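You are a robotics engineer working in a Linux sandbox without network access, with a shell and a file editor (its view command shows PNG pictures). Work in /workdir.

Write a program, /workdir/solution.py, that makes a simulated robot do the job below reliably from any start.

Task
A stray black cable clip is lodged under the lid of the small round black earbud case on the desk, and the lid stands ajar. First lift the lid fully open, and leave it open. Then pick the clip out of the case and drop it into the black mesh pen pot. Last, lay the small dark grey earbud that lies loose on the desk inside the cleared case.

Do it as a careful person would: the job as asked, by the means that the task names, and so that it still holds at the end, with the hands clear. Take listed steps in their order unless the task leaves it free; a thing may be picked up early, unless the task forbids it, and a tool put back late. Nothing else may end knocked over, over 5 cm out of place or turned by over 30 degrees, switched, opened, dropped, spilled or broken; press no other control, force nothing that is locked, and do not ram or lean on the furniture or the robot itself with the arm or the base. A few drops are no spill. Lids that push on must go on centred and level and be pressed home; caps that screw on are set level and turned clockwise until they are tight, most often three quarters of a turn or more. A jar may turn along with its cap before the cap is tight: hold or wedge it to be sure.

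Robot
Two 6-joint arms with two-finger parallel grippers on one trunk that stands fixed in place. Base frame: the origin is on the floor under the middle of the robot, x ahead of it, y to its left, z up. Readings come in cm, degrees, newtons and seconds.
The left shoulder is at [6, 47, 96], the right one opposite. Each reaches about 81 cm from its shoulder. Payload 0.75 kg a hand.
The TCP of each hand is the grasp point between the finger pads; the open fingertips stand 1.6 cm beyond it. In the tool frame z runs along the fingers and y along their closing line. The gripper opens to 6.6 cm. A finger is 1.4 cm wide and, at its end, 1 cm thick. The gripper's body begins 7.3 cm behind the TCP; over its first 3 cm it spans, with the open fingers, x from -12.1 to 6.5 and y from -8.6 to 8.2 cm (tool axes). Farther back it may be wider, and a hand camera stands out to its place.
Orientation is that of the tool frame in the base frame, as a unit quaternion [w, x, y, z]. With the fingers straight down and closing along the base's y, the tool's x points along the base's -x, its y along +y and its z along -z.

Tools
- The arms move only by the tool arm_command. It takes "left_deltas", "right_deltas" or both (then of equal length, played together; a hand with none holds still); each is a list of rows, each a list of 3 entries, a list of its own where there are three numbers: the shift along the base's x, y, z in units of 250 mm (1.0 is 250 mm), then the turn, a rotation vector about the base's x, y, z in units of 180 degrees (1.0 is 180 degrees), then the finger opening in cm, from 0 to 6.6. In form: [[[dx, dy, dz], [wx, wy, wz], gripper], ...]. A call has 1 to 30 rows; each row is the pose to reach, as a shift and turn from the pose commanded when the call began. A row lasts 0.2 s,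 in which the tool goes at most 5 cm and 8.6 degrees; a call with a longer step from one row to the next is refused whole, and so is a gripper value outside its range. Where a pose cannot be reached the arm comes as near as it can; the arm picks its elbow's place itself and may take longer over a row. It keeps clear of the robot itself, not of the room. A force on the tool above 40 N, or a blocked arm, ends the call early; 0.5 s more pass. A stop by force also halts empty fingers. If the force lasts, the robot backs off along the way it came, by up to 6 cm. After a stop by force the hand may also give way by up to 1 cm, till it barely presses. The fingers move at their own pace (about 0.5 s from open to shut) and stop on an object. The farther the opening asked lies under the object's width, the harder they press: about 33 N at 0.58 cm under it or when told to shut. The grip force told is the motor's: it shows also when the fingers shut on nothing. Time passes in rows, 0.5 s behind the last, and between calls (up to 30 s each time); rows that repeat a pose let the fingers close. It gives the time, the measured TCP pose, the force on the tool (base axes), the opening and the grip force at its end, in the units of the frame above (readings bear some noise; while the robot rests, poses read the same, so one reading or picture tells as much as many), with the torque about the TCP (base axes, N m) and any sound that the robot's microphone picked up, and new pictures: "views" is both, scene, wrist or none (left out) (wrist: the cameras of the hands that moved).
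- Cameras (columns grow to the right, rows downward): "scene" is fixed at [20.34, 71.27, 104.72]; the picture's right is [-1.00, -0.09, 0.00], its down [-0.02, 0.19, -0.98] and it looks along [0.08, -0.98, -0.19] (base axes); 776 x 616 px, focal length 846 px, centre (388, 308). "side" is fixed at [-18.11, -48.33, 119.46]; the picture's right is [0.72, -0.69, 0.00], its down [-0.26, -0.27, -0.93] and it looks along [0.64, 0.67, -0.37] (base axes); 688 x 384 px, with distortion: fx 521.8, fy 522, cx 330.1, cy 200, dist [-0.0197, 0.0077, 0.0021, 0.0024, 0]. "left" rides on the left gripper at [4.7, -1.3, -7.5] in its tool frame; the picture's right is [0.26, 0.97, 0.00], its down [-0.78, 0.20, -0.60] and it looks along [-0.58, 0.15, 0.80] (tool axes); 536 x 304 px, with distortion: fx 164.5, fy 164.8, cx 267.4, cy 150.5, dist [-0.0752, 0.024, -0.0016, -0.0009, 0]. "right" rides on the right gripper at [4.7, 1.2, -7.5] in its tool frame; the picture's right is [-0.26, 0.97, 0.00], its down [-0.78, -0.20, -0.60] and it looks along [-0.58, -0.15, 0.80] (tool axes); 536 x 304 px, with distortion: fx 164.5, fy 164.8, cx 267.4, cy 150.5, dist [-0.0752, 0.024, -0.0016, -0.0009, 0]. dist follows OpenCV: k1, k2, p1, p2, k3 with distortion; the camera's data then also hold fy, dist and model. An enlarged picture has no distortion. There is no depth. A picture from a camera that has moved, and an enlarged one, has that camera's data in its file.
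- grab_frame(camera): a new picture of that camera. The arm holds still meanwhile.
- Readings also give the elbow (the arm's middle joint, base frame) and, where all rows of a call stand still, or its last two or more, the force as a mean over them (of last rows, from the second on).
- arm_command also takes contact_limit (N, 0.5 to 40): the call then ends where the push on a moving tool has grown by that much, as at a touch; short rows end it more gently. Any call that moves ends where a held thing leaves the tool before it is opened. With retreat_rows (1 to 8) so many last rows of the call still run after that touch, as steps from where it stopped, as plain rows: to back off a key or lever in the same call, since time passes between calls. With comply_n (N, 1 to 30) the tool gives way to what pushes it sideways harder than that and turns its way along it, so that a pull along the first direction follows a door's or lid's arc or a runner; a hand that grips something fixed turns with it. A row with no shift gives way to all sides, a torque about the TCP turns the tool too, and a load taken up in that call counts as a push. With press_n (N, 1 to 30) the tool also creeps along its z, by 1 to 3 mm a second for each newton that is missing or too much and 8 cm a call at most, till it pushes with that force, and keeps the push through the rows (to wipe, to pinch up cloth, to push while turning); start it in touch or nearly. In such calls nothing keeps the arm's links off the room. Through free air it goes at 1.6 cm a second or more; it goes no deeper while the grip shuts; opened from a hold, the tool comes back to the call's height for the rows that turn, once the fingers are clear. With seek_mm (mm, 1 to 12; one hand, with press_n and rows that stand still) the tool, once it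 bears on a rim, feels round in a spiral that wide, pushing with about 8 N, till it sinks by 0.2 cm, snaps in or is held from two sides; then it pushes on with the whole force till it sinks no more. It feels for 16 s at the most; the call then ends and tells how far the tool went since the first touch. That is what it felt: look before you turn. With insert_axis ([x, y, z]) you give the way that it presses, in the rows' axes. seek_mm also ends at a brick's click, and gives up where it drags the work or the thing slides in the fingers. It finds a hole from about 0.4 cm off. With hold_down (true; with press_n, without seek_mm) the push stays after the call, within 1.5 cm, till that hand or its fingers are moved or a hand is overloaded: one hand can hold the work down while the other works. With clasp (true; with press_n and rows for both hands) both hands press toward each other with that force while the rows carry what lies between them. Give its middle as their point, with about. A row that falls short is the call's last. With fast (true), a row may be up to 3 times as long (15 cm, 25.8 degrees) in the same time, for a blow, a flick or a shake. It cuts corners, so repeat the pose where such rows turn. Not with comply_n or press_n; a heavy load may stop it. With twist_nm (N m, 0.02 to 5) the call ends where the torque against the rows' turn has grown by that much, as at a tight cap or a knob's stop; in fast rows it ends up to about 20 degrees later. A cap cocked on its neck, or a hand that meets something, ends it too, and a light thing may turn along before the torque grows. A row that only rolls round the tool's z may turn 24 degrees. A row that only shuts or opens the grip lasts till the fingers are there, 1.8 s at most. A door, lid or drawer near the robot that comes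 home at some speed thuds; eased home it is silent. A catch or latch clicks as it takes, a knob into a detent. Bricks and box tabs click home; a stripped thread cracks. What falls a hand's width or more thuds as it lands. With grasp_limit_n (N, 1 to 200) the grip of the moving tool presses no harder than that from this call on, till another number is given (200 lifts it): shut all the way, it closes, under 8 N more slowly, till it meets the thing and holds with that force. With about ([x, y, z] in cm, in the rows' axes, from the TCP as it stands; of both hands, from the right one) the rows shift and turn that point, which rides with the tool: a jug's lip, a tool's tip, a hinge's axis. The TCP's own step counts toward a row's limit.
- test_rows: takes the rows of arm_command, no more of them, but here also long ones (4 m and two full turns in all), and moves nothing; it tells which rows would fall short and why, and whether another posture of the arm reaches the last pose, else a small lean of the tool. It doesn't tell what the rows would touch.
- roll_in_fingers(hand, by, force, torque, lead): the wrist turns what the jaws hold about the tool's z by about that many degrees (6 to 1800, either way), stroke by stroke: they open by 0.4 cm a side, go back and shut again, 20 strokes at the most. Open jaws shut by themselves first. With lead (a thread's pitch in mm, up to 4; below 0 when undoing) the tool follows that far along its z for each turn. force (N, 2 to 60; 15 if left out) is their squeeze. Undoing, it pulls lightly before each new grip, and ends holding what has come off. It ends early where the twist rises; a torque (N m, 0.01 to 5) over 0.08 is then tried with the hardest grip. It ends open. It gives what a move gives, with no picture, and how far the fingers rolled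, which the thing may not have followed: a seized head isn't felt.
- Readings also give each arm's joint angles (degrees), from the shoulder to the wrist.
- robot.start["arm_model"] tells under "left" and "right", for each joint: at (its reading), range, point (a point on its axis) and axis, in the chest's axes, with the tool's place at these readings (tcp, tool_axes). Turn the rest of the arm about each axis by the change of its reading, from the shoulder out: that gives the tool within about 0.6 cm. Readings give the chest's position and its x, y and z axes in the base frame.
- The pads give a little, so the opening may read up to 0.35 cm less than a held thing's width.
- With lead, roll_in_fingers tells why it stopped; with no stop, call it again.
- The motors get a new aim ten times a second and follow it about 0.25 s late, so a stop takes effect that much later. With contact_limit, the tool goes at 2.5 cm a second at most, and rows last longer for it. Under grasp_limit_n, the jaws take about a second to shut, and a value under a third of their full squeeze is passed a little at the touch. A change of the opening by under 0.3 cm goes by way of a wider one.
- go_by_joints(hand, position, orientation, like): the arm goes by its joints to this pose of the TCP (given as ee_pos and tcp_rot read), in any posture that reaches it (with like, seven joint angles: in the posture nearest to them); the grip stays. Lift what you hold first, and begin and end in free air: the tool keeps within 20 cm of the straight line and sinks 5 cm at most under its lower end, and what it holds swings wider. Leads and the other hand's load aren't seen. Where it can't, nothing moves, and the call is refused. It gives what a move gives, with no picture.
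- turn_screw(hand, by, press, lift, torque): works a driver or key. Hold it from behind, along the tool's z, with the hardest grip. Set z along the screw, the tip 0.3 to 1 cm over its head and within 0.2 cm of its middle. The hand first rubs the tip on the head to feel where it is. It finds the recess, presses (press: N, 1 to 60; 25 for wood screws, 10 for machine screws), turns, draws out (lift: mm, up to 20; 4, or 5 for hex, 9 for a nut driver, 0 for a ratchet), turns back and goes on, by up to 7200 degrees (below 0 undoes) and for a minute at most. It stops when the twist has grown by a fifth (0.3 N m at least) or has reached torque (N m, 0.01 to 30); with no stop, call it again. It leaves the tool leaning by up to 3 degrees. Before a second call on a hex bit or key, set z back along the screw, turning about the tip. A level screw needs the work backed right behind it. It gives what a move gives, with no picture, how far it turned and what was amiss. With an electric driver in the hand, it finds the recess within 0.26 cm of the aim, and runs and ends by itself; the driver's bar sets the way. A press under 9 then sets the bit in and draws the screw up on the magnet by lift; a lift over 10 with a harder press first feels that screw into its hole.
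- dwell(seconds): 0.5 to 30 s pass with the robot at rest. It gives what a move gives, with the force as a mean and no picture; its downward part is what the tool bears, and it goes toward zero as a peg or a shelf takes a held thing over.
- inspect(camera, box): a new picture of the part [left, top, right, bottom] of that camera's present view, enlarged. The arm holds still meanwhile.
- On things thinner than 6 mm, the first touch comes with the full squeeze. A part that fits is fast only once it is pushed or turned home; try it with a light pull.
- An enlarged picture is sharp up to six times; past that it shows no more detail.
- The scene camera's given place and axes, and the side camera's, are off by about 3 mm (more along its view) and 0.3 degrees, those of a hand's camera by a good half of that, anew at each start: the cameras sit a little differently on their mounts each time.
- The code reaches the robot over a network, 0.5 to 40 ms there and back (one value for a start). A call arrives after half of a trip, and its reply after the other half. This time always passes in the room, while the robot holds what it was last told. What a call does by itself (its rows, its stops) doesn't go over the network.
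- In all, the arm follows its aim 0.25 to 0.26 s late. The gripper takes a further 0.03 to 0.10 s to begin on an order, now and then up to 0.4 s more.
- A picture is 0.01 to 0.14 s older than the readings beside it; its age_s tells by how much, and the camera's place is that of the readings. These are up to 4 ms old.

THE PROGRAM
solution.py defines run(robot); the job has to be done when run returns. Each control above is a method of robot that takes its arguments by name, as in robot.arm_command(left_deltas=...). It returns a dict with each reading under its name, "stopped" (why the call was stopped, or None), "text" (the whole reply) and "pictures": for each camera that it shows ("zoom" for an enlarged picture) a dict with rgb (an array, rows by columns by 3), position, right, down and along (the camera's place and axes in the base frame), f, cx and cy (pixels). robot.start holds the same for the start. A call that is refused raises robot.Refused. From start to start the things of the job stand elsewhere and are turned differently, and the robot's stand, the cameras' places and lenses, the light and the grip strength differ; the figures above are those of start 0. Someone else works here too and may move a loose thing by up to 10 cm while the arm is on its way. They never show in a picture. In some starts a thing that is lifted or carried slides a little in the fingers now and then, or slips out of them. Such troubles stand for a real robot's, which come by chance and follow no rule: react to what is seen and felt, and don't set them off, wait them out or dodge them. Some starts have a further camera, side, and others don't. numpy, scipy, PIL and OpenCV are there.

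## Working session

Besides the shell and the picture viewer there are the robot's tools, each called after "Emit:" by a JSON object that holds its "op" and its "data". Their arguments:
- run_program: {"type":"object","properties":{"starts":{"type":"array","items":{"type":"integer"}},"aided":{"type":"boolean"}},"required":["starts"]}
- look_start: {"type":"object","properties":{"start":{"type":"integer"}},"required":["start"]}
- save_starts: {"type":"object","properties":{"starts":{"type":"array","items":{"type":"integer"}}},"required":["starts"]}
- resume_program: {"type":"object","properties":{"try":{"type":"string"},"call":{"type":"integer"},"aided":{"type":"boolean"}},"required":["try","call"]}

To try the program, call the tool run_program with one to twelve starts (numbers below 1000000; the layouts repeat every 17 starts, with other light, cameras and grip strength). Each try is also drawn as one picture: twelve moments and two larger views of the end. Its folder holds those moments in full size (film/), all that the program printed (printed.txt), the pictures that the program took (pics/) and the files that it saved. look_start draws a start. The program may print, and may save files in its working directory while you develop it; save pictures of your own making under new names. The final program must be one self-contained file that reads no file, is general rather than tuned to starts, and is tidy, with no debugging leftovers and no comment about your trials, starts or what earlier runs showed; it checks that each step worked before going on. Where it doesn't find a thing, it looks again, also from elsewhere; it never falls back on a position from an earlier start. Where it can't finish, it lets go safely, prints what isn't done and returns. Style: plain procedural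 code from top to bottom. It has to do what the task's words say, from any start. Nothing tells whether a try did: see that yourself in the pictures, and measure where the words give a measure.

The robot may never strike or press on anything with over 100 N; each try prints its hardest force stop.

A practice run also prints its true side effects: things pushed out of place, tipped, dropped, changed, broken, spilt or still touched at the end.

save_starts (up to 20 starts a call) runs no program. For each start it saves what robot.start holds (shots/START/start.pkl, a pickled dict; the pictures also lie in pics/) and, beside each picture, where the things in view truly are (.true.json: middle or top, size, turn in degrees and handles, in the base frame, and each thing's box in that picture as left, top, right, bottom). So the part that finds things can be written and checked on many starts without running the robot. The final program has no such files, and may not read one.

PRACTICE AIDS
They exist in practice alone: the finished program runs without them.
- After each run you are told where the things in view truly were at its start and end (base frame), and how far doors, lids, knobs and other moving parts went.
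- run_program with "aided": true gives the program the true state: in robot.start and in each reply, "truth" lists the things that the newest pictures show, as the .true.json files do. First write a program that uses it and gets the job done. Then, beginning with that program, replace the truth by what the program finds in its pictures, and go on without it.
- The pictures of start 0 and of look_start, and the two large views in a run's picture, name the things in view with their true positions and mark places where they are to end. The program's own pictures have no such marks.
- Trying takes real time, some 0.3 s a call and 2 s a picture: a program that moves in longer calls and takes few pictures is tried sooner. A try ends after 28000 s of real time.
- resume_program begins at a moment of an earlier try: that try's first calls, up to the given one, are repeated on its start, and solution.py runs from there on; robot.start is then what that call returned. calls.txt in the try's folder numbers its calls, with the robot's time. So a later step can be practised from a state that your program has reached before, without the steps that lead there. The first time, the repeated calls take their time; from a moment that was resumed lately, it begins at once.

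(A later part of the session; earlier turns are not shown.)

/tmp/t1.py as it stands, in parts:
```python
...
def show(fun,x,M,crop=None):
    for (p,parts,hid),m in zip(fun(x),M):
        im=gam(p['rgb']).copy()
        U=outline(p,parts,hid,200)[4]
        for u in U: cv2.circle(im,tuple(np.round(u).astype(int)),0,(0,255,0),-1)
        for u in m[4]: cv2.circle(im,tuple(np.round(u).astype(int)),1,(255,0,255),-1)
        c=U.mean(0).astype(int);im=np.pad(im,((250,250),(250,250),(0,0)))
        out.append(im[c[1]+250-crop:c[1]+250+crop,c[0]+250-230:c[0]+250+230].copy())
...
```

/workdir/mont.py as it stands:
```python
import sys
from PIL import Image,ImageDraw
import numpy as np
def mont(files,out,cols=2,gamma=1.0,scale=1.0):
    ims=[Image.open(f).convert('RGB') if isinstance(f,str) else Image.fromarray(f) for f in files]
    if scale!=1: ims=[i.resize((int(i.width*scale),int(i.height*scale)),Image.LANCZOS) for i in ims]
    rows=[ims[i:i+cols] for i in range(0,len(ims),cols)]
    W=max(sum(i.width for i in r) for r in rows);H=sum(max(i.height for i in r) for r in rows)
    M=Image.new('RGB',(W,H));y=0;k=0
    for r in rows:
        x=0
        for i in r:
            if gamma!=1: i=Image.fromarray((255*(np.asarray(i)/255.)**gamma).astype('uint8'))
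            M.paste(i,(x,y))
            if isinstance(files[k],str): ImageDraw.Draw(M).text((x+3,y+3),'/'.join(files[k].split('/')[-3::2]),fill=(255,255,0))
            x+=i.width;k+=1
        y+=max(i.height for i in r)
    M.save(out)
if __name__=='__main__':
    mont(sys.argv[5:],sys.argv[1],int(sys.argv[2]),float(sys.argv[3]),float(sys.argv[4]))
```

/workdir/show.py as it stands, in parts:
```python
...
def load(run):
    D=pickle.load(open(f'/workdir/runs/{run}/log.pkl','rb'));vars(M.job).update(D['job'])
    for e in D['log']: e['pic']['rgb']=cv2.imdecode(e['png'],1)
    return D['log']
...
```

```bash
cd /workdir; tail -n 8 main.py; cat debug.py; cat build.sh; cat show.py; cat replay.py; cat exp1.py; ls runs; ls
```

```text
def run(robot):
    job.robot = robot
    park("right")
    take_arm("left")
    survey()
    open_lid()
    remove_clip()
    stow_earbud()


# ================================================================ DEBUG HOOKS (dev builds only)
import pickle as _pickle, time as _time, traceback as _tb
_LOG, _TXT, _D = [], [], SimpleNamespace(truth={}, t=0, n=0, pic=None, fit=None, match=None)
_NAMES = {"case": "earbud case", "pot": "pen pot", "earbud": "left earbud", "clip": "cable clip"}
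np.set_printoptions(precision=2, suppress=True, linewidth=200)
def _say(*a):
    _TXT.append(f"[{_D.n:3d} {_D.t:6.1f}] " + " ".join(str(x) for x in a))
class _Spy:
    def __init__(s, r):
        s.r, s.start, s.Refused = r, r.start, r.Refused
        s._truth(r.start)
    def _truth(s, rep):
        for t in rep.get("truth", []) or []:
            old = _D.truth.get(t["name"])
            if old and t["name"] in _NAMES.values() and np.linalg.norm(np.subtract(old["centre"], t["centre"])) > 0.25:
                _say("   TRUTH moved", t["name"], old["centre"], "->", t["centre"], "yaw", old.get("yaw"), t.get("yaw"), "tilt", t.get("tilt"))
            _D.truth[t["name"]] = t
    def __getattr__(s, k):
        def call(**kw):
            try:
                rep = getattr(s.r, k)(**kw)
            except s.Refused as e:
                _say("REFUSED", k, e); raise
            _D.n += 1; _D.t = rep.get("time_s", _D.t); s._truth(rep)
            if rep.get("stopped"): _say("STOPPED", k, rep["stopped"])
            snd = [l for l in rep.get("text", "").splitlines() if "sound" in l.lower() or "short" in l.lower()]
            if snd: _say("TEXT", snd)
            _D.rep = rep if "left_ee_pos" in rep else getattr(_D, "rep", None)
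            return rep
        return call
def _wrap(name, after, before=None):
    f = globals().get(name)
    if f is None: return
    def g(*a, **k):
        pre = before(*a, **k) if before else None
        out = f(*a, **k); after(out, pre, *a, **k); return out
    globals()[name] = g
def _err(name):
    t = _D.truth.get(_NAMES[name])
    if not t: return ""
    e = f"err {where(name)[:2] - t['centre'][:2]}"
    if name == "case": e += f" yaw {t['yaw'] + 90} lid {_D.truth.get('earbud case lid', {}).get('now')}"
    if name in SIZE: e += f" yaw {t['yaw']}"
    return e
def _keep(kind, name, ok, extra=None):
    p = _D.pic
    if p is None: return
    _LOG.append(dict(kind=kind, name=name, ok=ok, n=_D.n, pic={k: v for k, v in p.items() if k not in ("colour", "free", "rgb")},
                     png=cv2.imencode(".png", p["rgb"])[1], opening=job.opening, belief=job.belief.copy(), spread=job.spread.copy(), truth=dict(_D.truth), known=set(job.known),
                     fitted=getattr(_D.fit, "belief", None), quality=getattr(_D.fit, "quality", None), extra=extra))
def _clear(*a, **k):
    _D.pic = _D.fit = _D.match = None; _D.mis = []
    return dict(belief=job.belief.copy(), spread=job.spread.copy(), known=set(job.known), args=a)
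def _after_measure(out, pre, name, guess, *a, **k):
    if _D.pic is None: return _say("measure", name, "out of view")
    w = where(name); w[3:5] /= DEG
    q = _D.fit
    _say("measure", name, "OK" if out else "no", f"score {_D.match[0][0] if _D.match else -1:.2f} q {getattr(q, 'quality', -1):.2f} misfit {getattr(q, 'misfit', -1):.0f}/{_D.mis[-1] if _D.mis else -1:.0f}",
         *((w, _err(name), "off", job.belief[OFFSETS] / DEG, "sh", job.belief[SHIFT]) if out else ("at", guess[:2])))
    _keep("measure", name, out, pre)
_wrap("photograph", lambda out, pre, *a, **k: setattr(_D, "pic", out))
_wrap("fit", lambda out, pre, *a, **k: setattr(_D, "fit", out))
_wrap("weigh", lambda out, pre, *a, **k: _D.mis.append(out[2]))
_wrap("matches", lambda out, pre, *a, **k: setattr(_D, "match", out))
_wrap("measure", _after_measure, _clear)
_wrap("measure_fingers", lambda out, pre: (_say("fingers", out, f"q {_D.fit.quality:.2f}", job.belief[MOUNT]), _keep("fingers", "fingers", out, pre)), _clear)
_wrap("spot_in_case", lambda out, pre, name, *a: (_say("spot", name, out, f"{getattr(job, 'response', 0):.2f}", where(name)[:3], f"{where(name)[3] / DEG:.0f}", _err(name)), _keep("spot", name, out, pre)), _clear)
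def _miss(goal):
    p = pose_now()
    return f"to {goal[0]} miss {p[0] - goal[0]} rot {np.linalg.norm(turn_of(p[1] @ goal[1].T)) / DEG:.1f} F {_D.rep[job.hand + '_ft_force']} open {job.opening} stretch {stretch(p):.1f}"
_wrap("move", lambda out, pre, goal, *a, **k: _say("move", out, _miss(goal)))
_wrap("travel", lambda out, pre, goal, *a, **k: _say("travel", out, _miss(goal), "q", (job.angles / DEG).round()))
_wrap("set_grip", lambda out, pre, o, *a, **k: _say("grip", round(o, 2), "->", job.opening, _D.rep[job.hand + "_gripper_force"]))
_wrap("choose", lambda out, pre, options, touching=(), **k: _say("choose", None if out is None else (f"cost {out[0]:.1f} gap {min(clearance(p, out[2], touching) for p in out[1]):.2f}", out[2:])) if touching or out is None else None)
for _n in ("search", "find", "survey", "push_lid", "check_case", "open_lid", "pick", "drop_in_pot", "lay", "remove_clip", "stow_earbud", "locate"):
    _wrap(_n, (lambda n: lambda out, pre, *a, **k: _say("--", n, "->", out))(_n), (lambda n: lambda *a, **k: _say("==", n, *[x for x in a if not callable(x)]))(_n))
_SERVO = []
_wrap("command", lambda out, pre, rows, **k: _SERVO.append((pre, rows, job.angles, job.opening, out["stopped"], out[job.hand + "_ft_force"])), lambda *a, **k: (job.angles, job.slack))
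_run = run
def run(robot):
    t0 = _time.time()
    try:
        _run(_Spy(robot))
    except Exception:
        _say(_tb.format_exc()); print(_tb.format_exc()[-600:])
    _say("real time", round(_time.time() - t0), "cpu", round(_time.process_time()))
    open("log.txt", "w").write("\n".join(_TXT) + "\n")
    _pickle.dump(dict(log=_LOG, servo=_SERVO, job={k: v for k, v in vars(job).items() if k != "robot"}), open("log.pkl", "wb"))
if [ "$1" = final ]; then cp main.py solution.py; else cat main.py debug.py $1 > solution.py; fi
python3 -m py_compile solution.py && wc -l solution.py
"""python3 show.py RUN [filter] -> /tmp/a.png with overlays"""
import sys,pickle,cv2,numpy as np
sys.path.insert(0,'/workdir')
import main as M
from mont import mont
def load(run):
    D=pickle.load(open(f'/workdir/runs/{run}/log.pkl','rb'));vars(M.job).update(D['job'])
    for e in D['log']: e['pic']['rgb']=cv2.imdecode(e['png'],1)
    return D['log']
def overlay(e,g=.6):
    p=e['pic'];im=(255*(p['rgb']/255.)**g).astype('uint8');b=e['fitted'] if e['fitted'] is not None else e['belief']
    if e['kind']=='fingers': parts=M.seen_fingers(e['opening'],(0,2.5),b)
    else:
        lens,view=M.camera(p['angles'],b);parts=[(a-lens)@view for a in M.solids(e['name'],b[M.SLOT[e['name']]])]
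    for u in M.outline(p,parts,60)[2]:
        if abs(u).max()<3000: cv2.circle(im,(int(round(u[0])),int(round(u[1]))),1,(0,255,0) if e['ok'] else (255,0,0),-1)
    cv2.putText(im,f"{e['n']} {e['kind']} {e['name']} {e['quality'] or 0:.2f}",(4,16),0,.6,(255,255,0),1,cv2.LINE_AA)
    return im
if __name__=='__main__':
    f=sys.argv[2] if len(sys.argv)>2 else 'True';ims=[]
    for run in sys.argv[1].split(','):
        ims+=[overlay(e) for e in load(run) if eval(f,dict(e))]
    print(len(ims));ims=ims[:30];c=3 if len(ims)<=12 else 4 if len(ims)<=20 else 5
    mont(ims,'/tmp/a.png',c,1,min(1,2.8/c))
"""replay logged measurements against the present main.py"""
import sys,pickle,cv2,numpy as np
sys.path.insert(0,'/workdir')
import main as M, show
from mont import mont
np.set_printoptions(precision=2,suppress=True,linewidth=200)
class Fake:
    def __init__(s,p): s.p={k:v for k,v in p.items() if k!='angles'}
    def inspect(s,camera,box): return {'pictures':{'zoom':s.p}}
    def grab_frame(s,camera): return {'pictures':{camera:s.p}}
LAST={}
_fit=M.fit
def fit(*a,**k):
    LAST['fit']=_fit(*a,**k);return LAST['fit']
M.fit=fit
def restore(e,state=True):
    pre=e['extra'];j=M.job
    if state: j.belief,j.spread,j.known=pre['belief'].copy(),pre['spread'].copy(),set(pre['known']);j.seen_at=e['pic']['angles']
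    j.angles=e['pic']['angles'];j.opening=e['opening'];j.robot=Fake(e['pic'])
def again(e,state=True):
    restore(e,state);LAST.clear();a=e['extra']['args']
    ok={'measure':M.measure,'fingers':M.measure_fingers,'spot':M.spot_in_case}[e['kind']](*a)
    f=LAST.get('fit');o=dict(e);o.update(ok=ok,belief=M.job.belief.copy(),fitted=getattr(f,'belief',None),quality=getattr(f,'quality',0),misfit=getattr(f,'misfit',-1))
    return o
def _run(robot):
    job.robot = robot
    park("right"); take_arm("left"); survey()
    sc = robot.start["pictures"]["scene"]
    C = np.array(_D.truth["earbud case"]["centre"])
    lens, view = camera_read(sc)
    u = pixels(sc, ((C + [0, 0, 3] - lens) @ view)[None])[0]
    def shot(): robot.inspect(camera="scene", box=[int(u[0] - 90), int(u[1] - 70), int(u[0] + 90), int(u[1] + 70)])
    first = lid_arc(0, 50 * DEG, [13 * DEG])[0]
    at = lambda dx, dz: (first[0] + [dx, 0, dz], first[1])
    set_grip(0); travel(at(-3, 5)); look("case")
    first = lid_arc(0, 50 * DEG, [13 * DEG])[0]
    pivot = where("case")[:3] + HINGE
    def state():
        p, R = pose_now(); c = p - 0.52 * R[:, 0] - pivot
        _say("STATE corner", c, "r", round(np.hypot(c[0], c[2]), 2), "ang", round(np.arctan2(c[2], -c[0]) / DEG, 1), "lid", _D.truth["earbud case lid"]["now"], "case", _D.truth["earbud case"]["centre"], _D.truth["earbud case"]["yaw"], _D.truth["earbud case"]["tilt"])
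    move(at(-3, 1)); move(at(-3, 0)); shot(); state()
    for dx in np.arange(-2.5, 0.1, 0.25):
        move(at(dx, 0), 0.5); state()
        if _D.truth["earbud case lid"]["now"] > 25.5 and not hasattr(_D, "did"): _D.did = 1; shot()
    shot()
    for a in range(18, 112, 5):
        move(lid_arc(0, 50 * DEG, [a * DEG])[0], 0.5); state()
        if a in (38, 63, 88, 103): shot()
    move(backed(pose_now(), 6), 1); state()
    check_case()
    for yaw, pitch, distance in ((0, 10, 8), (-90, 0, 7), (-90, 20, 4)):
        if look_at(where("case")[:3] + 0.8 * UP, distance, yaw, pitch):
            look("case"); spot_in_case("clip")
    T = where("case")[:3] + [-3, 9, 0]
    set_grip(2.5); travel((T + 6 * UP, aim(-60 * DEG, 0))); look("case")
    for h in (3, 1.5, 1, .8, .6, .5, .4, .3, .2, .1, 0, -.1, -.2, -.3, -.4):
        move((T + h * UP, aim(-60 * DEG, 0)), 0.4)
    move((T + 6 * UP, aim(-60 * DEG, 0)))
002_start0
003_start0
004_start0
005_start12
005_start14
005_start2
006_start0
007_start0
008_start0
__pycache__
build.sh
debug.py
dev.py
exp1.py
fit.py
kin.py
lib0.py
main.py
mont.py
pics
replay.py
runs
shots
show.py
solution.py
start0
tools_common.py
```

```bash
cd /workdir; cat > /tmp/x.py <<'E'
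import sys;sys.path.insert(0,'.')
from replay import *
L=show.load('008_start0')
ims=[]
for e in L:
    if e['kind']=='spot':
        print(e['n'],e['pic']['rgb'].shape,e['pic']['f'])
        ims.append((255*(e['pic']['rgb']/255.)**.6).astype('uint8'))
mont(ims,'/tmp/a.png',2,1,1.3)
E
python3 < /tmp/x.py
```

```text
76 (306, 536, 3) 674.6
79 (306, 536, 3) 655.8
82 (306, 536, 3) 637.9
```

Emit:
{"op": "run_program", "data": {"starts": [2], "aided": true}}

```text
start 2: the program ran to its end; ended at 77 s after 61 calls; force stops 0; side effects: none; picture: runs/009_start2/film.png
truly, at the start (base frame, cm): earbud case lid middle [40.7, 4.5, 78.8], turned to 24.8 degrees (shut 0.0, open 100.0); cable clip middle [40.0, 4.5, 76.4], turned -90.0 degrees; pen pot middle [41.0, -12.1, 80.2], turned -163.0 degrees; left earbud middle [50.8, 5.4, 75.6], turned 160.0 degrees; earbud case well top [40.0, 4.5, 76.1], turned -100.0 degrees; bench side speaker power button middle [57.2, -27.1, 96.8], slid to -0.0 (shut 0.0, open 0.2); earbud case middle [40.0, 4.5, 75.9], turned -90.0 degrees; bench side speaker level knob middle [51.1, -41.2, 97.0], turned to 135.0 degrees (shut 0.0, open 270.0); jack adapter middle [68.9, 17.7, 91.9], turned -40.0 degrees; clear pen middle [57.7, 29.8, 76.3], turned -68.0 degrees; usb adapter middle [68.7, 10.4, 91.8], turned -98.0 degrees; clear pen button middle [60.6, 22.6, 76.8], slid to -0.0 (shut 0.0, open 0.4); sticky note pad middle [59.6, 21.8, 75.7], turned -87.0 degrees; monitor screen middle [72.8, 13.6, 108.2], turned to -0.0 degrees (shut 0.0, open 16.0); grey laptop lid middle [40.7, -40.0, 77.0], turned to -0.0 degrees (shut 0.0, open 105.0); grey laptop middle [40.8, -40.1, 75.9], turned -147.0 degrees
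truly, at the end (base frame, cm): earbud case lid middle [45.6, 4.3, 79.8], turned to 100.0 degrees (shut 0.0, open 100.0); cable clip middle [40.8, 4.4, 76.4], turned -92.0 degrees; pen pot middle [41.0, -12.1, 80.2], turned -163.0 degrees; left earbud middle [50.8, 5.4, 75.6], turned 160.0 degrees; earbud case well top [40.8, 4.4, 76.1], turned -102.0 degrees; earbud case middle [40.8, 4.4, 75.9], turned -92.0 degrees; volume knob middle [64.6, 7.7, 77.8], turned to 0.0 degrees (shut 0.0, open 270.0); mic gain knob middle [64.5, 0.7, 78.0], turned to 0.0 degrees (shut 0.0, open 270.0); phantom power button middle [65.0, 2.7, 77.6], slid to -0.0 (shut 0.0, open 0.2); sticky note pad middle [59.6, 21.8, 75.7], turned -87.0 degrees; line gain knob middle [64.4, -3.8, 78.0], turned to 0.0 degrees (shut 0.0, open 270.0); usb adapter middle [68.7, 10.4, 91.8], turned -98.0 degrees; jack adapter middle [68.9, 17.7, 91.9], turned -40.0 degrees; bench side speaker level knob middle [51.1, -41.2, 97.0], turned to 135.0 degrees (shut 0.0, open 270.0); clear pen middle [57.7, 29.8, 76.3], turned -68.0 degrees; audio interface middle [70.2, 1.0, 77.7], turned -92.0 degrees
truly, parts that move: earbud case lid turns from 0 (shut) to 100 (open) degrees: 24.8 at the start, 24.8 to 100 on the way, 100 at the end; bench side speaker power button slides from 0 (shut) to 2 (open) mm: -0 at the start, -0 to -0 on the way, -0 at the end; bench side speaker level knob turns from 0 (shut) to 270 (open) degrees: 135 at the start, 135 to 135 on the way, 135 at the end; clear pen button slides from 0 (shut) to 4 (open) mm: -0 at the start, -0 to -0 on the way, -0 at the end; monitor screen turns from 0 (shut) to 16 (open) degrees: -0 at the start, -0 to -0 on the way, -0 at the end; grey laptop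 lid turns from 0 (shut) to 105 (open) degrees: -0 at the start, -0 to -0 on the way, -0 at the end; volume knob turns from 0 (shut) to 270 (open) degrees: 0 at the start, 0 to 0 on the way, 0 at the end; mic gain knob turns from 0 (shut) to 270 (open) degrees: 0 at the start, 0 to 0 on the way, 0 at the end
ecent call last):
  File "solution.py", line 989, in run
    _run(_Spy(robot))
    ~~~~^^^^^^^^^^^^^
  File "solution.py", line 902, in run
    open_lid()
    ~~~~~~~~^^
  File "solution.py", line 942, in g
    out = f(*a, **k); after(out, pre, *a, **k); return out
  File "solution.py", line 750, in open_lid
    push_lid()
    ~~~~~~~~^^
  File "solution.py", line 942, in g
    out = f(*a, **k); after(out, pre, *a, **k); return out
  File "solution.py", line 732, in push_lid
    raise RuntimeError("there is no room to reach under the lid")
RuntimeError: there is no room to reach under the lid
```

```bash
cd /workdir; cut -c1-230 runs/009_start2/log.txt | head -90; python3 show.py 009_start2 "n>40"
```

```text
[  3    4.8] == survey
[  3    4.8] == find pot case earbud
[  3    4.8] == search ('pot', 'case', 'earbud')
[  5    4.8] measure pot no score 0.34 q 0.12 misfit 11/11 at [45.49 37.7 ]
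[  6    4.8] measure pot OK score 0.48 q 0.59 misfit 7/1904799 [ 37.26 -11.83  75.3    9.75   0.     0.  ] err [-3.74  0.27] off [ 0.09  0.17  0.08 -0.77  0.8   0.17] sh [ 0.11 -0.28  0.05]
[  7    4.8] measure case OK score 0.94 q 0.95 misfit 10/101704554 [38.17  4.2  75.3  -9.48 25.34 -0.01] err [-1.83 -0.3 ] yaw 0.0 lid 24.8 off [ 0.07  0.09  0.   -0.64  0.65  0.19] sh [ 0.08 -0.22  0.09]
[  8    4.8] measure earbud no score 0.56 q 0.27 misfit 3/3 at [61.29 23.71]
[  9    4.8] measure earbud no score 0.40 q 0.27 misfit 1/1 at [62.14 41.57]
[ 10    4.8] measure earbud no score 0.36 q 0.23 misfit 2/2 at [67.   16.33]
[ 11    4.8] measure earbud no score 0.35 q 0.32 misfit 3/3 at [57.   34.48]
[ 11    4.8] -- search -> ['earbud']
[ 12   11.2] travel True to [35.81 11.12 99.92] miss [-0.06  0.02 -0.3 ] rot 0.1 F [-6.3, 8.5, -2.1] open 6.61 stretch 50.2 q [53. 15. 80. -6. 77. 39.]
[ 12   11.2] == search ['earbud']
[ 14   11.2] measure earbud OK score 1.00 q 1.00 misfit 2/294532 [ 50.18   4.26  75.3  153.96   0.     0.  ] err [-0.62 -1.14] yaw 160.0 off [ 0.05  0.14  0.02 -0.45  0.48  0.21] sh [ 0.06 -0.15  0.06]
[ 14   11.2] -- search -> []
[ 14   11.2] -- find -> None
[ 15   17.1] travel True to [32.2  14.52 96.08] miss [-0.04  0.17  0.29] rot 1.2 F [10.0, -12.2, 1.7] open 6.61 stretch 36.5 q [ 47.  -6. 118.  13.  39. -20.]
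[ 16   17.1] measure case OK score 0.83 q 0.96 misfit 8/8 [39.42  4.31 75.3  -3.41 24.83 -0.01] err [-0.58 -0.19] yaw 0.0 lid 24.8 off [ 0.13  0.12 -0.38 -0.3   0.95  4.87] sh [ 0.12 -0.15 -0.06]
[ 17   17.1] measure pot OK score 0.76 q 0.60 misfit 9/11 [ 39.97 -12.19  75.3    9.85   0.     0.01] err [-1.03 -0.09] off [ 0.14  0.05 -0.3  -0.18  0.88  5.13] sh [ 0.2  -0.11 -0.06]
[ 18   17.1] measure earbud OK score 1.00 q 1.00 misfit 2/2 [ 50.27   4.97  75.3  158.67   0.     0.  ] err [-0.53 -0.43] yaw 160.0 off [ 0.18  0.15 -0.4  -0.08  0.66  5.19] sh [ 0.17 -0.01 -0.03]
[ 19   17.1] fingers False q 0.25 [-0.34  0.02 -0.01]
[ 20   21.9] travel True to [39.43  4.28 87.3 ] miss [-0.13  0.16 -0.42] rot 0.7 F [-15.8, 20.8, -2.1] open 6.61 stretch 55.6 q [52. 42. 59. -0. 79.  1.]
[ 21   21.9] measure case OK score 0.94 q 0.92 misfit 9/11 [39.46  4.26 75.3  -3.62 25.13 -0.02] err [-0.54 -0.24] yaw 0.0 lid 24.8 off [ 0.2   0.09 -0.6  -0.11  0.85  5.33] sh [ 0.07  0.07 -0.05]
[ 21   21.9] measure pot out of view
[ 22   21.9] measure earbud OK score 0.84 q 1.00 misfit 0/0 [ 50.32   4.94  75.3  158.58   0.     0.  ] err [-0.48 -0.46] yaw 160.0 off [ 0.18  0.1  -0.61 -0.14  0.85  5.31] sh [ 0.05  0.06 -0.05]
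[ 23   21.9] fingers True q 0.52 [-0.76  0.32  0.28]
[ 24   28.7] travel True to [31.29  2.07 90.89] miss [ 0.03 -0.07 -0.34] rot 2.1 F [5.0, -15.5, -1.7] open 6.61 stretch 52.2 q [ 73.  35.  72. -32.  76.  91.]
[ 25   28.7] measure case OK score 0.99 q 0.97 misfit 6/9 [39.93  4.35 75.3  -2.6  24.93 -0.02] err [-0.07 -0.15] yaw 0.0 lid 24.8 off [ 0.24 -0.05  0.09  0.08 -0.2   5.24] sh [0.15 0.2  0.19]
[ 26   28.7] measure pot no score 0.42 q 0.40 misfit 11/11 at [ 40.59 -12.23]
[ 27   28.7] measure earbud OK score 1.00 q 1.00 misfit 1/3 [ 50.83   5.07  75.3  159.03   0.     0.  ] err [ 0.03 -0.33] yaw 160.0 off [ 0.29  0.21 -0.18 -0.05  0.13  5.56] sh [0.16 0.17 0.01]
[ 28   28.7] fingers True q 0.57 [-0.76  0.32  0.28]
[ 29   32.1] travel True to [31.64  4.36 85.26] miss [-0.02  0.07  0.29] rot 0.4 F [5.8, -17.1, -4.8] open 6.61 stretch 44.6 q [ 74.  29.  96. -49.  55.  99.]
[ 30   32.1] measure case OK score 0.98 q 0.87 misfit 12/12 [40.05  4.35 75.3  -1.8  24.8  -0.02] err [ 0.05 -0.15] yaw 0.0 lid 24.8 off [ 0.28  0.18 -0.16 -0.01  0.11  5.72] sh [ 0.17  0.2  -0.12]
[ 30   32.1] measure pot out of view
[ 31   32.1] measure earbud OK score 1.00 q 1.00 misfit 1/1 [ 50.89   5.08  75.3  158.99   0.     0.  ] err [ 0.09 -0.32] yaw 160.0 off [ 0.31  0.2  -0.23  0.    0.2   5.73] sh [ 0.17  0.21 -0.18]
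[ 32   32.1] fingers True q 0.54 [-0.76  0.31  0.28]
[ 32   32.1] -- survey -> None
[ 32   32.1] == open_lid
[ 32   32.1] == push_lid
[ 32   32.1] choose ('cost 0.6 gap 1.64', (0, 0.0, 0.8377580409572782))
[ 33   34.4] grip 0 -> 0.0 25.6
[ 34   36.3] travel True to [34.97  4.5  82.07] miss [0.15 0.13 0.1 ] rot 0.4 F [0.3, -5.3, 4.8] open 0.0 stretch 43.8 q [ 72.  34.  99. -65.  50. 111.]
[ 35   36.3] measure case OK score 0.88 q 0.90 misfit 11/11 [40.08  4.34 75.3  -1.39 24.74 -0.02] err [ 0.08 -0.16] yaw 0.0 lid 24.8 off [ 0.27  0.27 -0.31  0.    0.21  5.8 ] sh [ 0.2   0.2  -0.25]
[ 36   38.0] move True to [34.99  4.47 78.57] miss [-0.13  0.04  0.07] rot 0.2 F [-3.9, 12.9, 6.5] open 0.0 stretch 44.1
[ 37   39.5] move True to [34.99  4.47 77.57] miss [ 0.12  0.1  -0.03] rot 0.3 F [-4.4, 12.2, 6.4] open 0.0 stretch 44.3
[ 38   41.5] move True to [37.59  4.4  77.57] miss [ 0.01  0.06 -0.06] rot 0.4 F [-5.3, 13.6, 5.7] open 0.0 stretch 45.1
[ 40   46.7]    TRUTH moved cable clip [40.2, 4.4, 76.4] -> [40.7, 4.4, 76.4] yaw -91.0 -91.0 tilt 0
[ 40   46.7]    TRUTH moved earbud case [40.2, 4.4, 75.9] -> [40.8, 4.4, 75.9] yaw -91.0 -91.0 tilt 0
[ 41   49.0] move True to [41.51  4.21 84.96] miss [-0.09  0.03 -0.29] rot 0.4 F [8.2, -14.9, -8.4] open 0.0 stretch 46.7
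[ 42   50.5] grip 6.6 -> 6.6 0.0
[ 42   50.5] -- push_lid -> None
[ 42   50.5] == check_case
[ 43   55.3] travel True to [38.4   4.79 86.15] miss [ 0.2  -0.17  0.15] rot 1.6 F [-2.8, 1.3, -7.5] open 6.6 stretch 51.9 q [55. 35. 73. -6. 64. 38.]
[ 44   55.3] measure case no score 0.46 q 0.51 misfit 1/1 at [40.08  4.34]
[ 44   55.3] == search ['case']
[ 46   55.3] measure case OK score 0.68 q 0.75 misfit 15/428189 [ 48.39   3.82  75.3  177.69  82.82  -0.  ] err [ 7.59 -0.58] yaw -2.0 lid 100.0 off [ 0.29  0.16 -0.37  0.03  0.17  5.78] sh [ 0.21  0.21 -0.22]
[ 46   55.3] -- search -> []
[ 47   59.5] travel True to [44.97  3.82 85.7 ] miss [-0.04  0.02  0.1 ] rot 0.8 F [-12.9, 15.7, 0.4] open 6.6 stretch 54.3 q [ 54.  42.  64. -18.  63.  54.]
[ 48   59.5] measure case OK score 0.87 q 0.62 misfit 25/29 [ 48.64   3.65  75.3  176.67  83.27   0.  ] err [ 7.84 -0.75] yaw -2.0 lid 100.0 off [ 0.39  0.08 -0.59 -0.08 -0.23  5.76] sh [ 0.12  0.3  -0.35]
[ 48   59.5] -- check_case -> None
[ 48   59.5] == push_lid
[ 48   59.5] choose ('cost 10.2 gap 0.82', (0, 1.0471975511965976, 0.7330382858376184))
[ 49   61.5] grip 0 -> 0.0 25.5
[ 49   61.5] travel False to [48.39  8.25 85.09] miss [-3.29 -4.7   0.9 ] rot 123.7 F [-3.8, 4.4, 1.9] open 0.0 stretch 54.3 q [ 54.  42.  64. -18.  63.  55.]
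[ 49   61.5] -- push_lid -> None
[ 49   61.5] == check_case
[ 51   70.5] travel True to [48.64  5.38 86.15] miss [-0.02 -0.   -0.05] rot 0.5 F [-21.2, 18.5, -3.3] open 0.0 stretch 58.2 q [ 41.  52.  43.   8.  80. 125.]
[ 52   70.5] measure case no score 0.25 q 0.09 misfit 8/8 at [48.64  3.65]
[ 52   70.5] == search ['case']
[ 54   70.5] measure case no score 0.54 q 0.48 misfit 12/12 at [41.96  4.79]
[ 55   70.5] measure case no score 0.34 q 0.17 misfit 7/7 at [64.82 19.06]
[ 56   70.5] measure case no score 0.36 q 0.27 misfit 6/6 at [67.    6.64]
[ 57   70.5] measure case no score 0.30 q 0.14 misfit 6/6 at [24.27  2.61]
[ 57   70.5] -- search -> ['case']
[ 57   70.5] == find case
[ 57   70.5] == search ('case',)
[ 59   70.5] measure case OK score 0.56 q 0.66 misfit 10/2841 [ 41.08   4.16  75.3  146.57   7.29  -0.  ] err [ 0.28 -0.24] yaw -2.0 lid 100.0 off [ 0.42 -0.34 -0.67  0.37 -0.07  5.85] sh [ 0.19  0.25 -0.28]
[ 59   70.5] -- search -> []
[ 59   70.5] -- find -> None
[ 60   77.5] travel True to [41.08  5.89 86.15] miss [-0.11 -0.02  0.28] rot 0.4 F [18.0, -18.0, -1.9] open 0.0 stretch 52.3 q [ 47.  36.  72.   8.  65. 128.]
[ 61   77.5] measure case OK score 0.75 q 0.95 misfit 2/4 [ 40.99   4.17  75.3  149.87   7.06  -0.  ] err [ 0.19 -0.23] yaw -2.0 lid 100.0 off [ 0.35 -0.23 -0.63  0.37  0.01  5.92] sh [ 0.24  0.24 -0.31]
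[ 61   77.5] -- check_case -> None
[ 61   77.5] == push_lid
[ 61   77.5] choose None
[ 61   77.5] Traceback (most recent call last):
  File "solution.py", line 989, in run
    _run(_Spy(robot))
    ~~~~^^^^^^^^^^^^^
  File "solution.py", line 902, in run
    open_lid()
10
```

View /tmp/a.png

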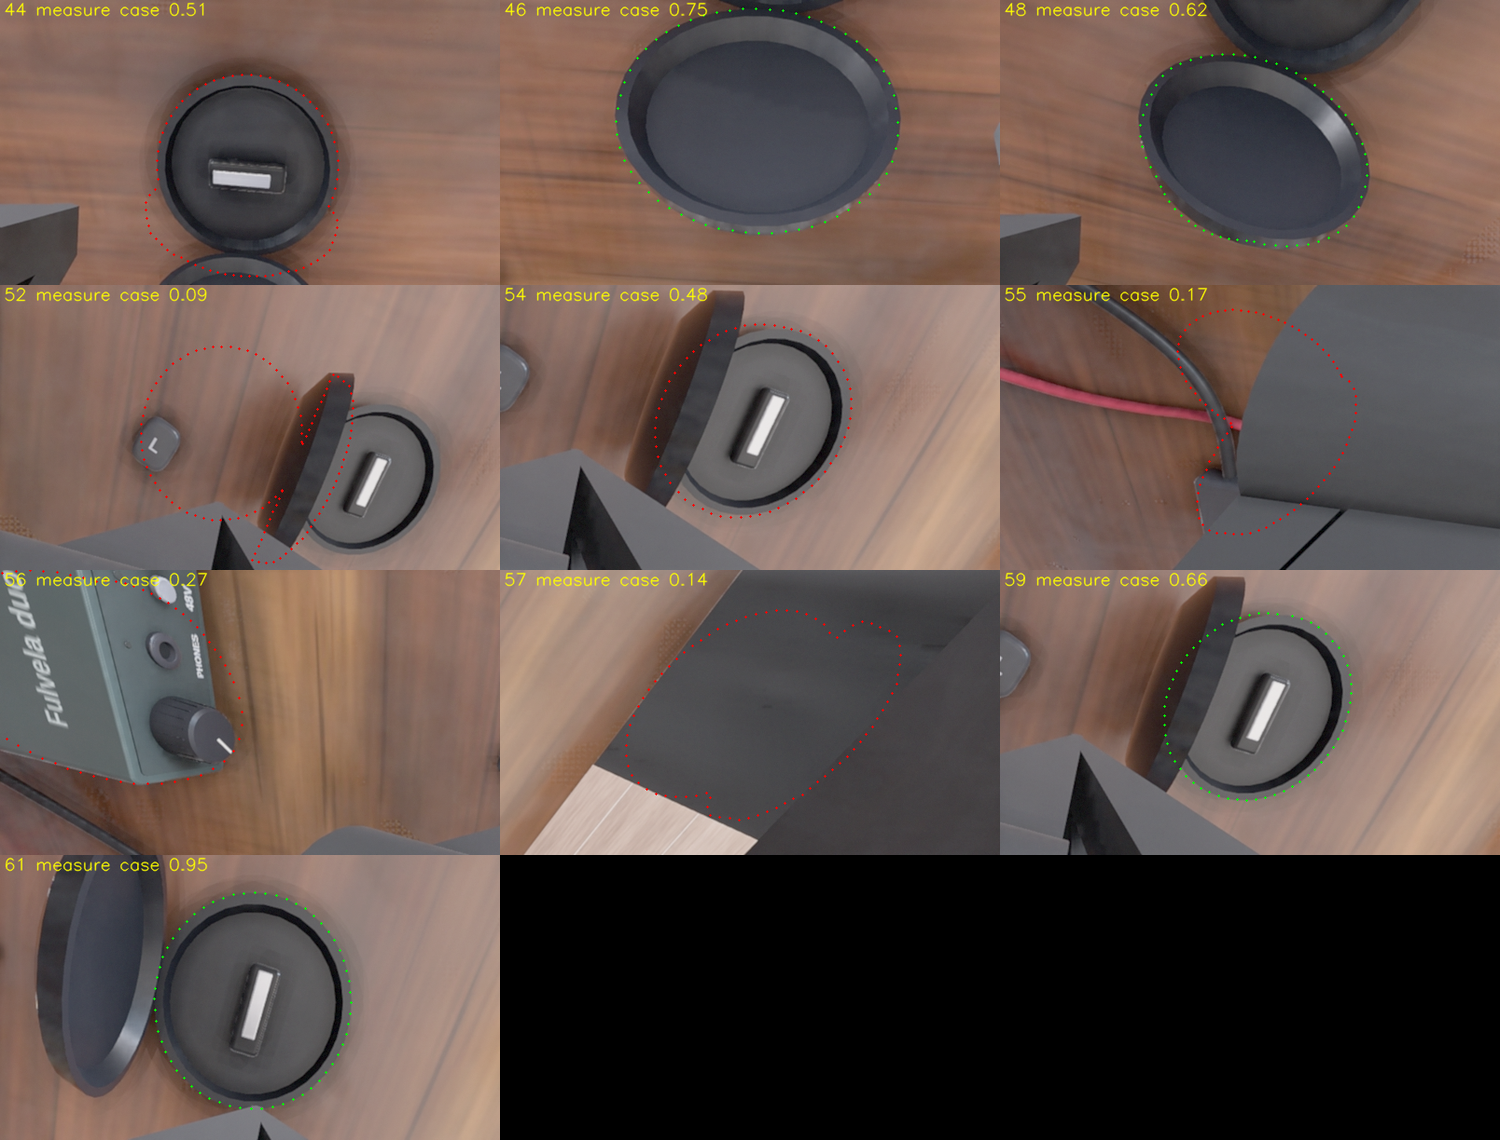

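```bash
cd /workdir; python3 show.py 009_start2,008_start0 "kind in ('fingers','spot')"
```

```text
11
```

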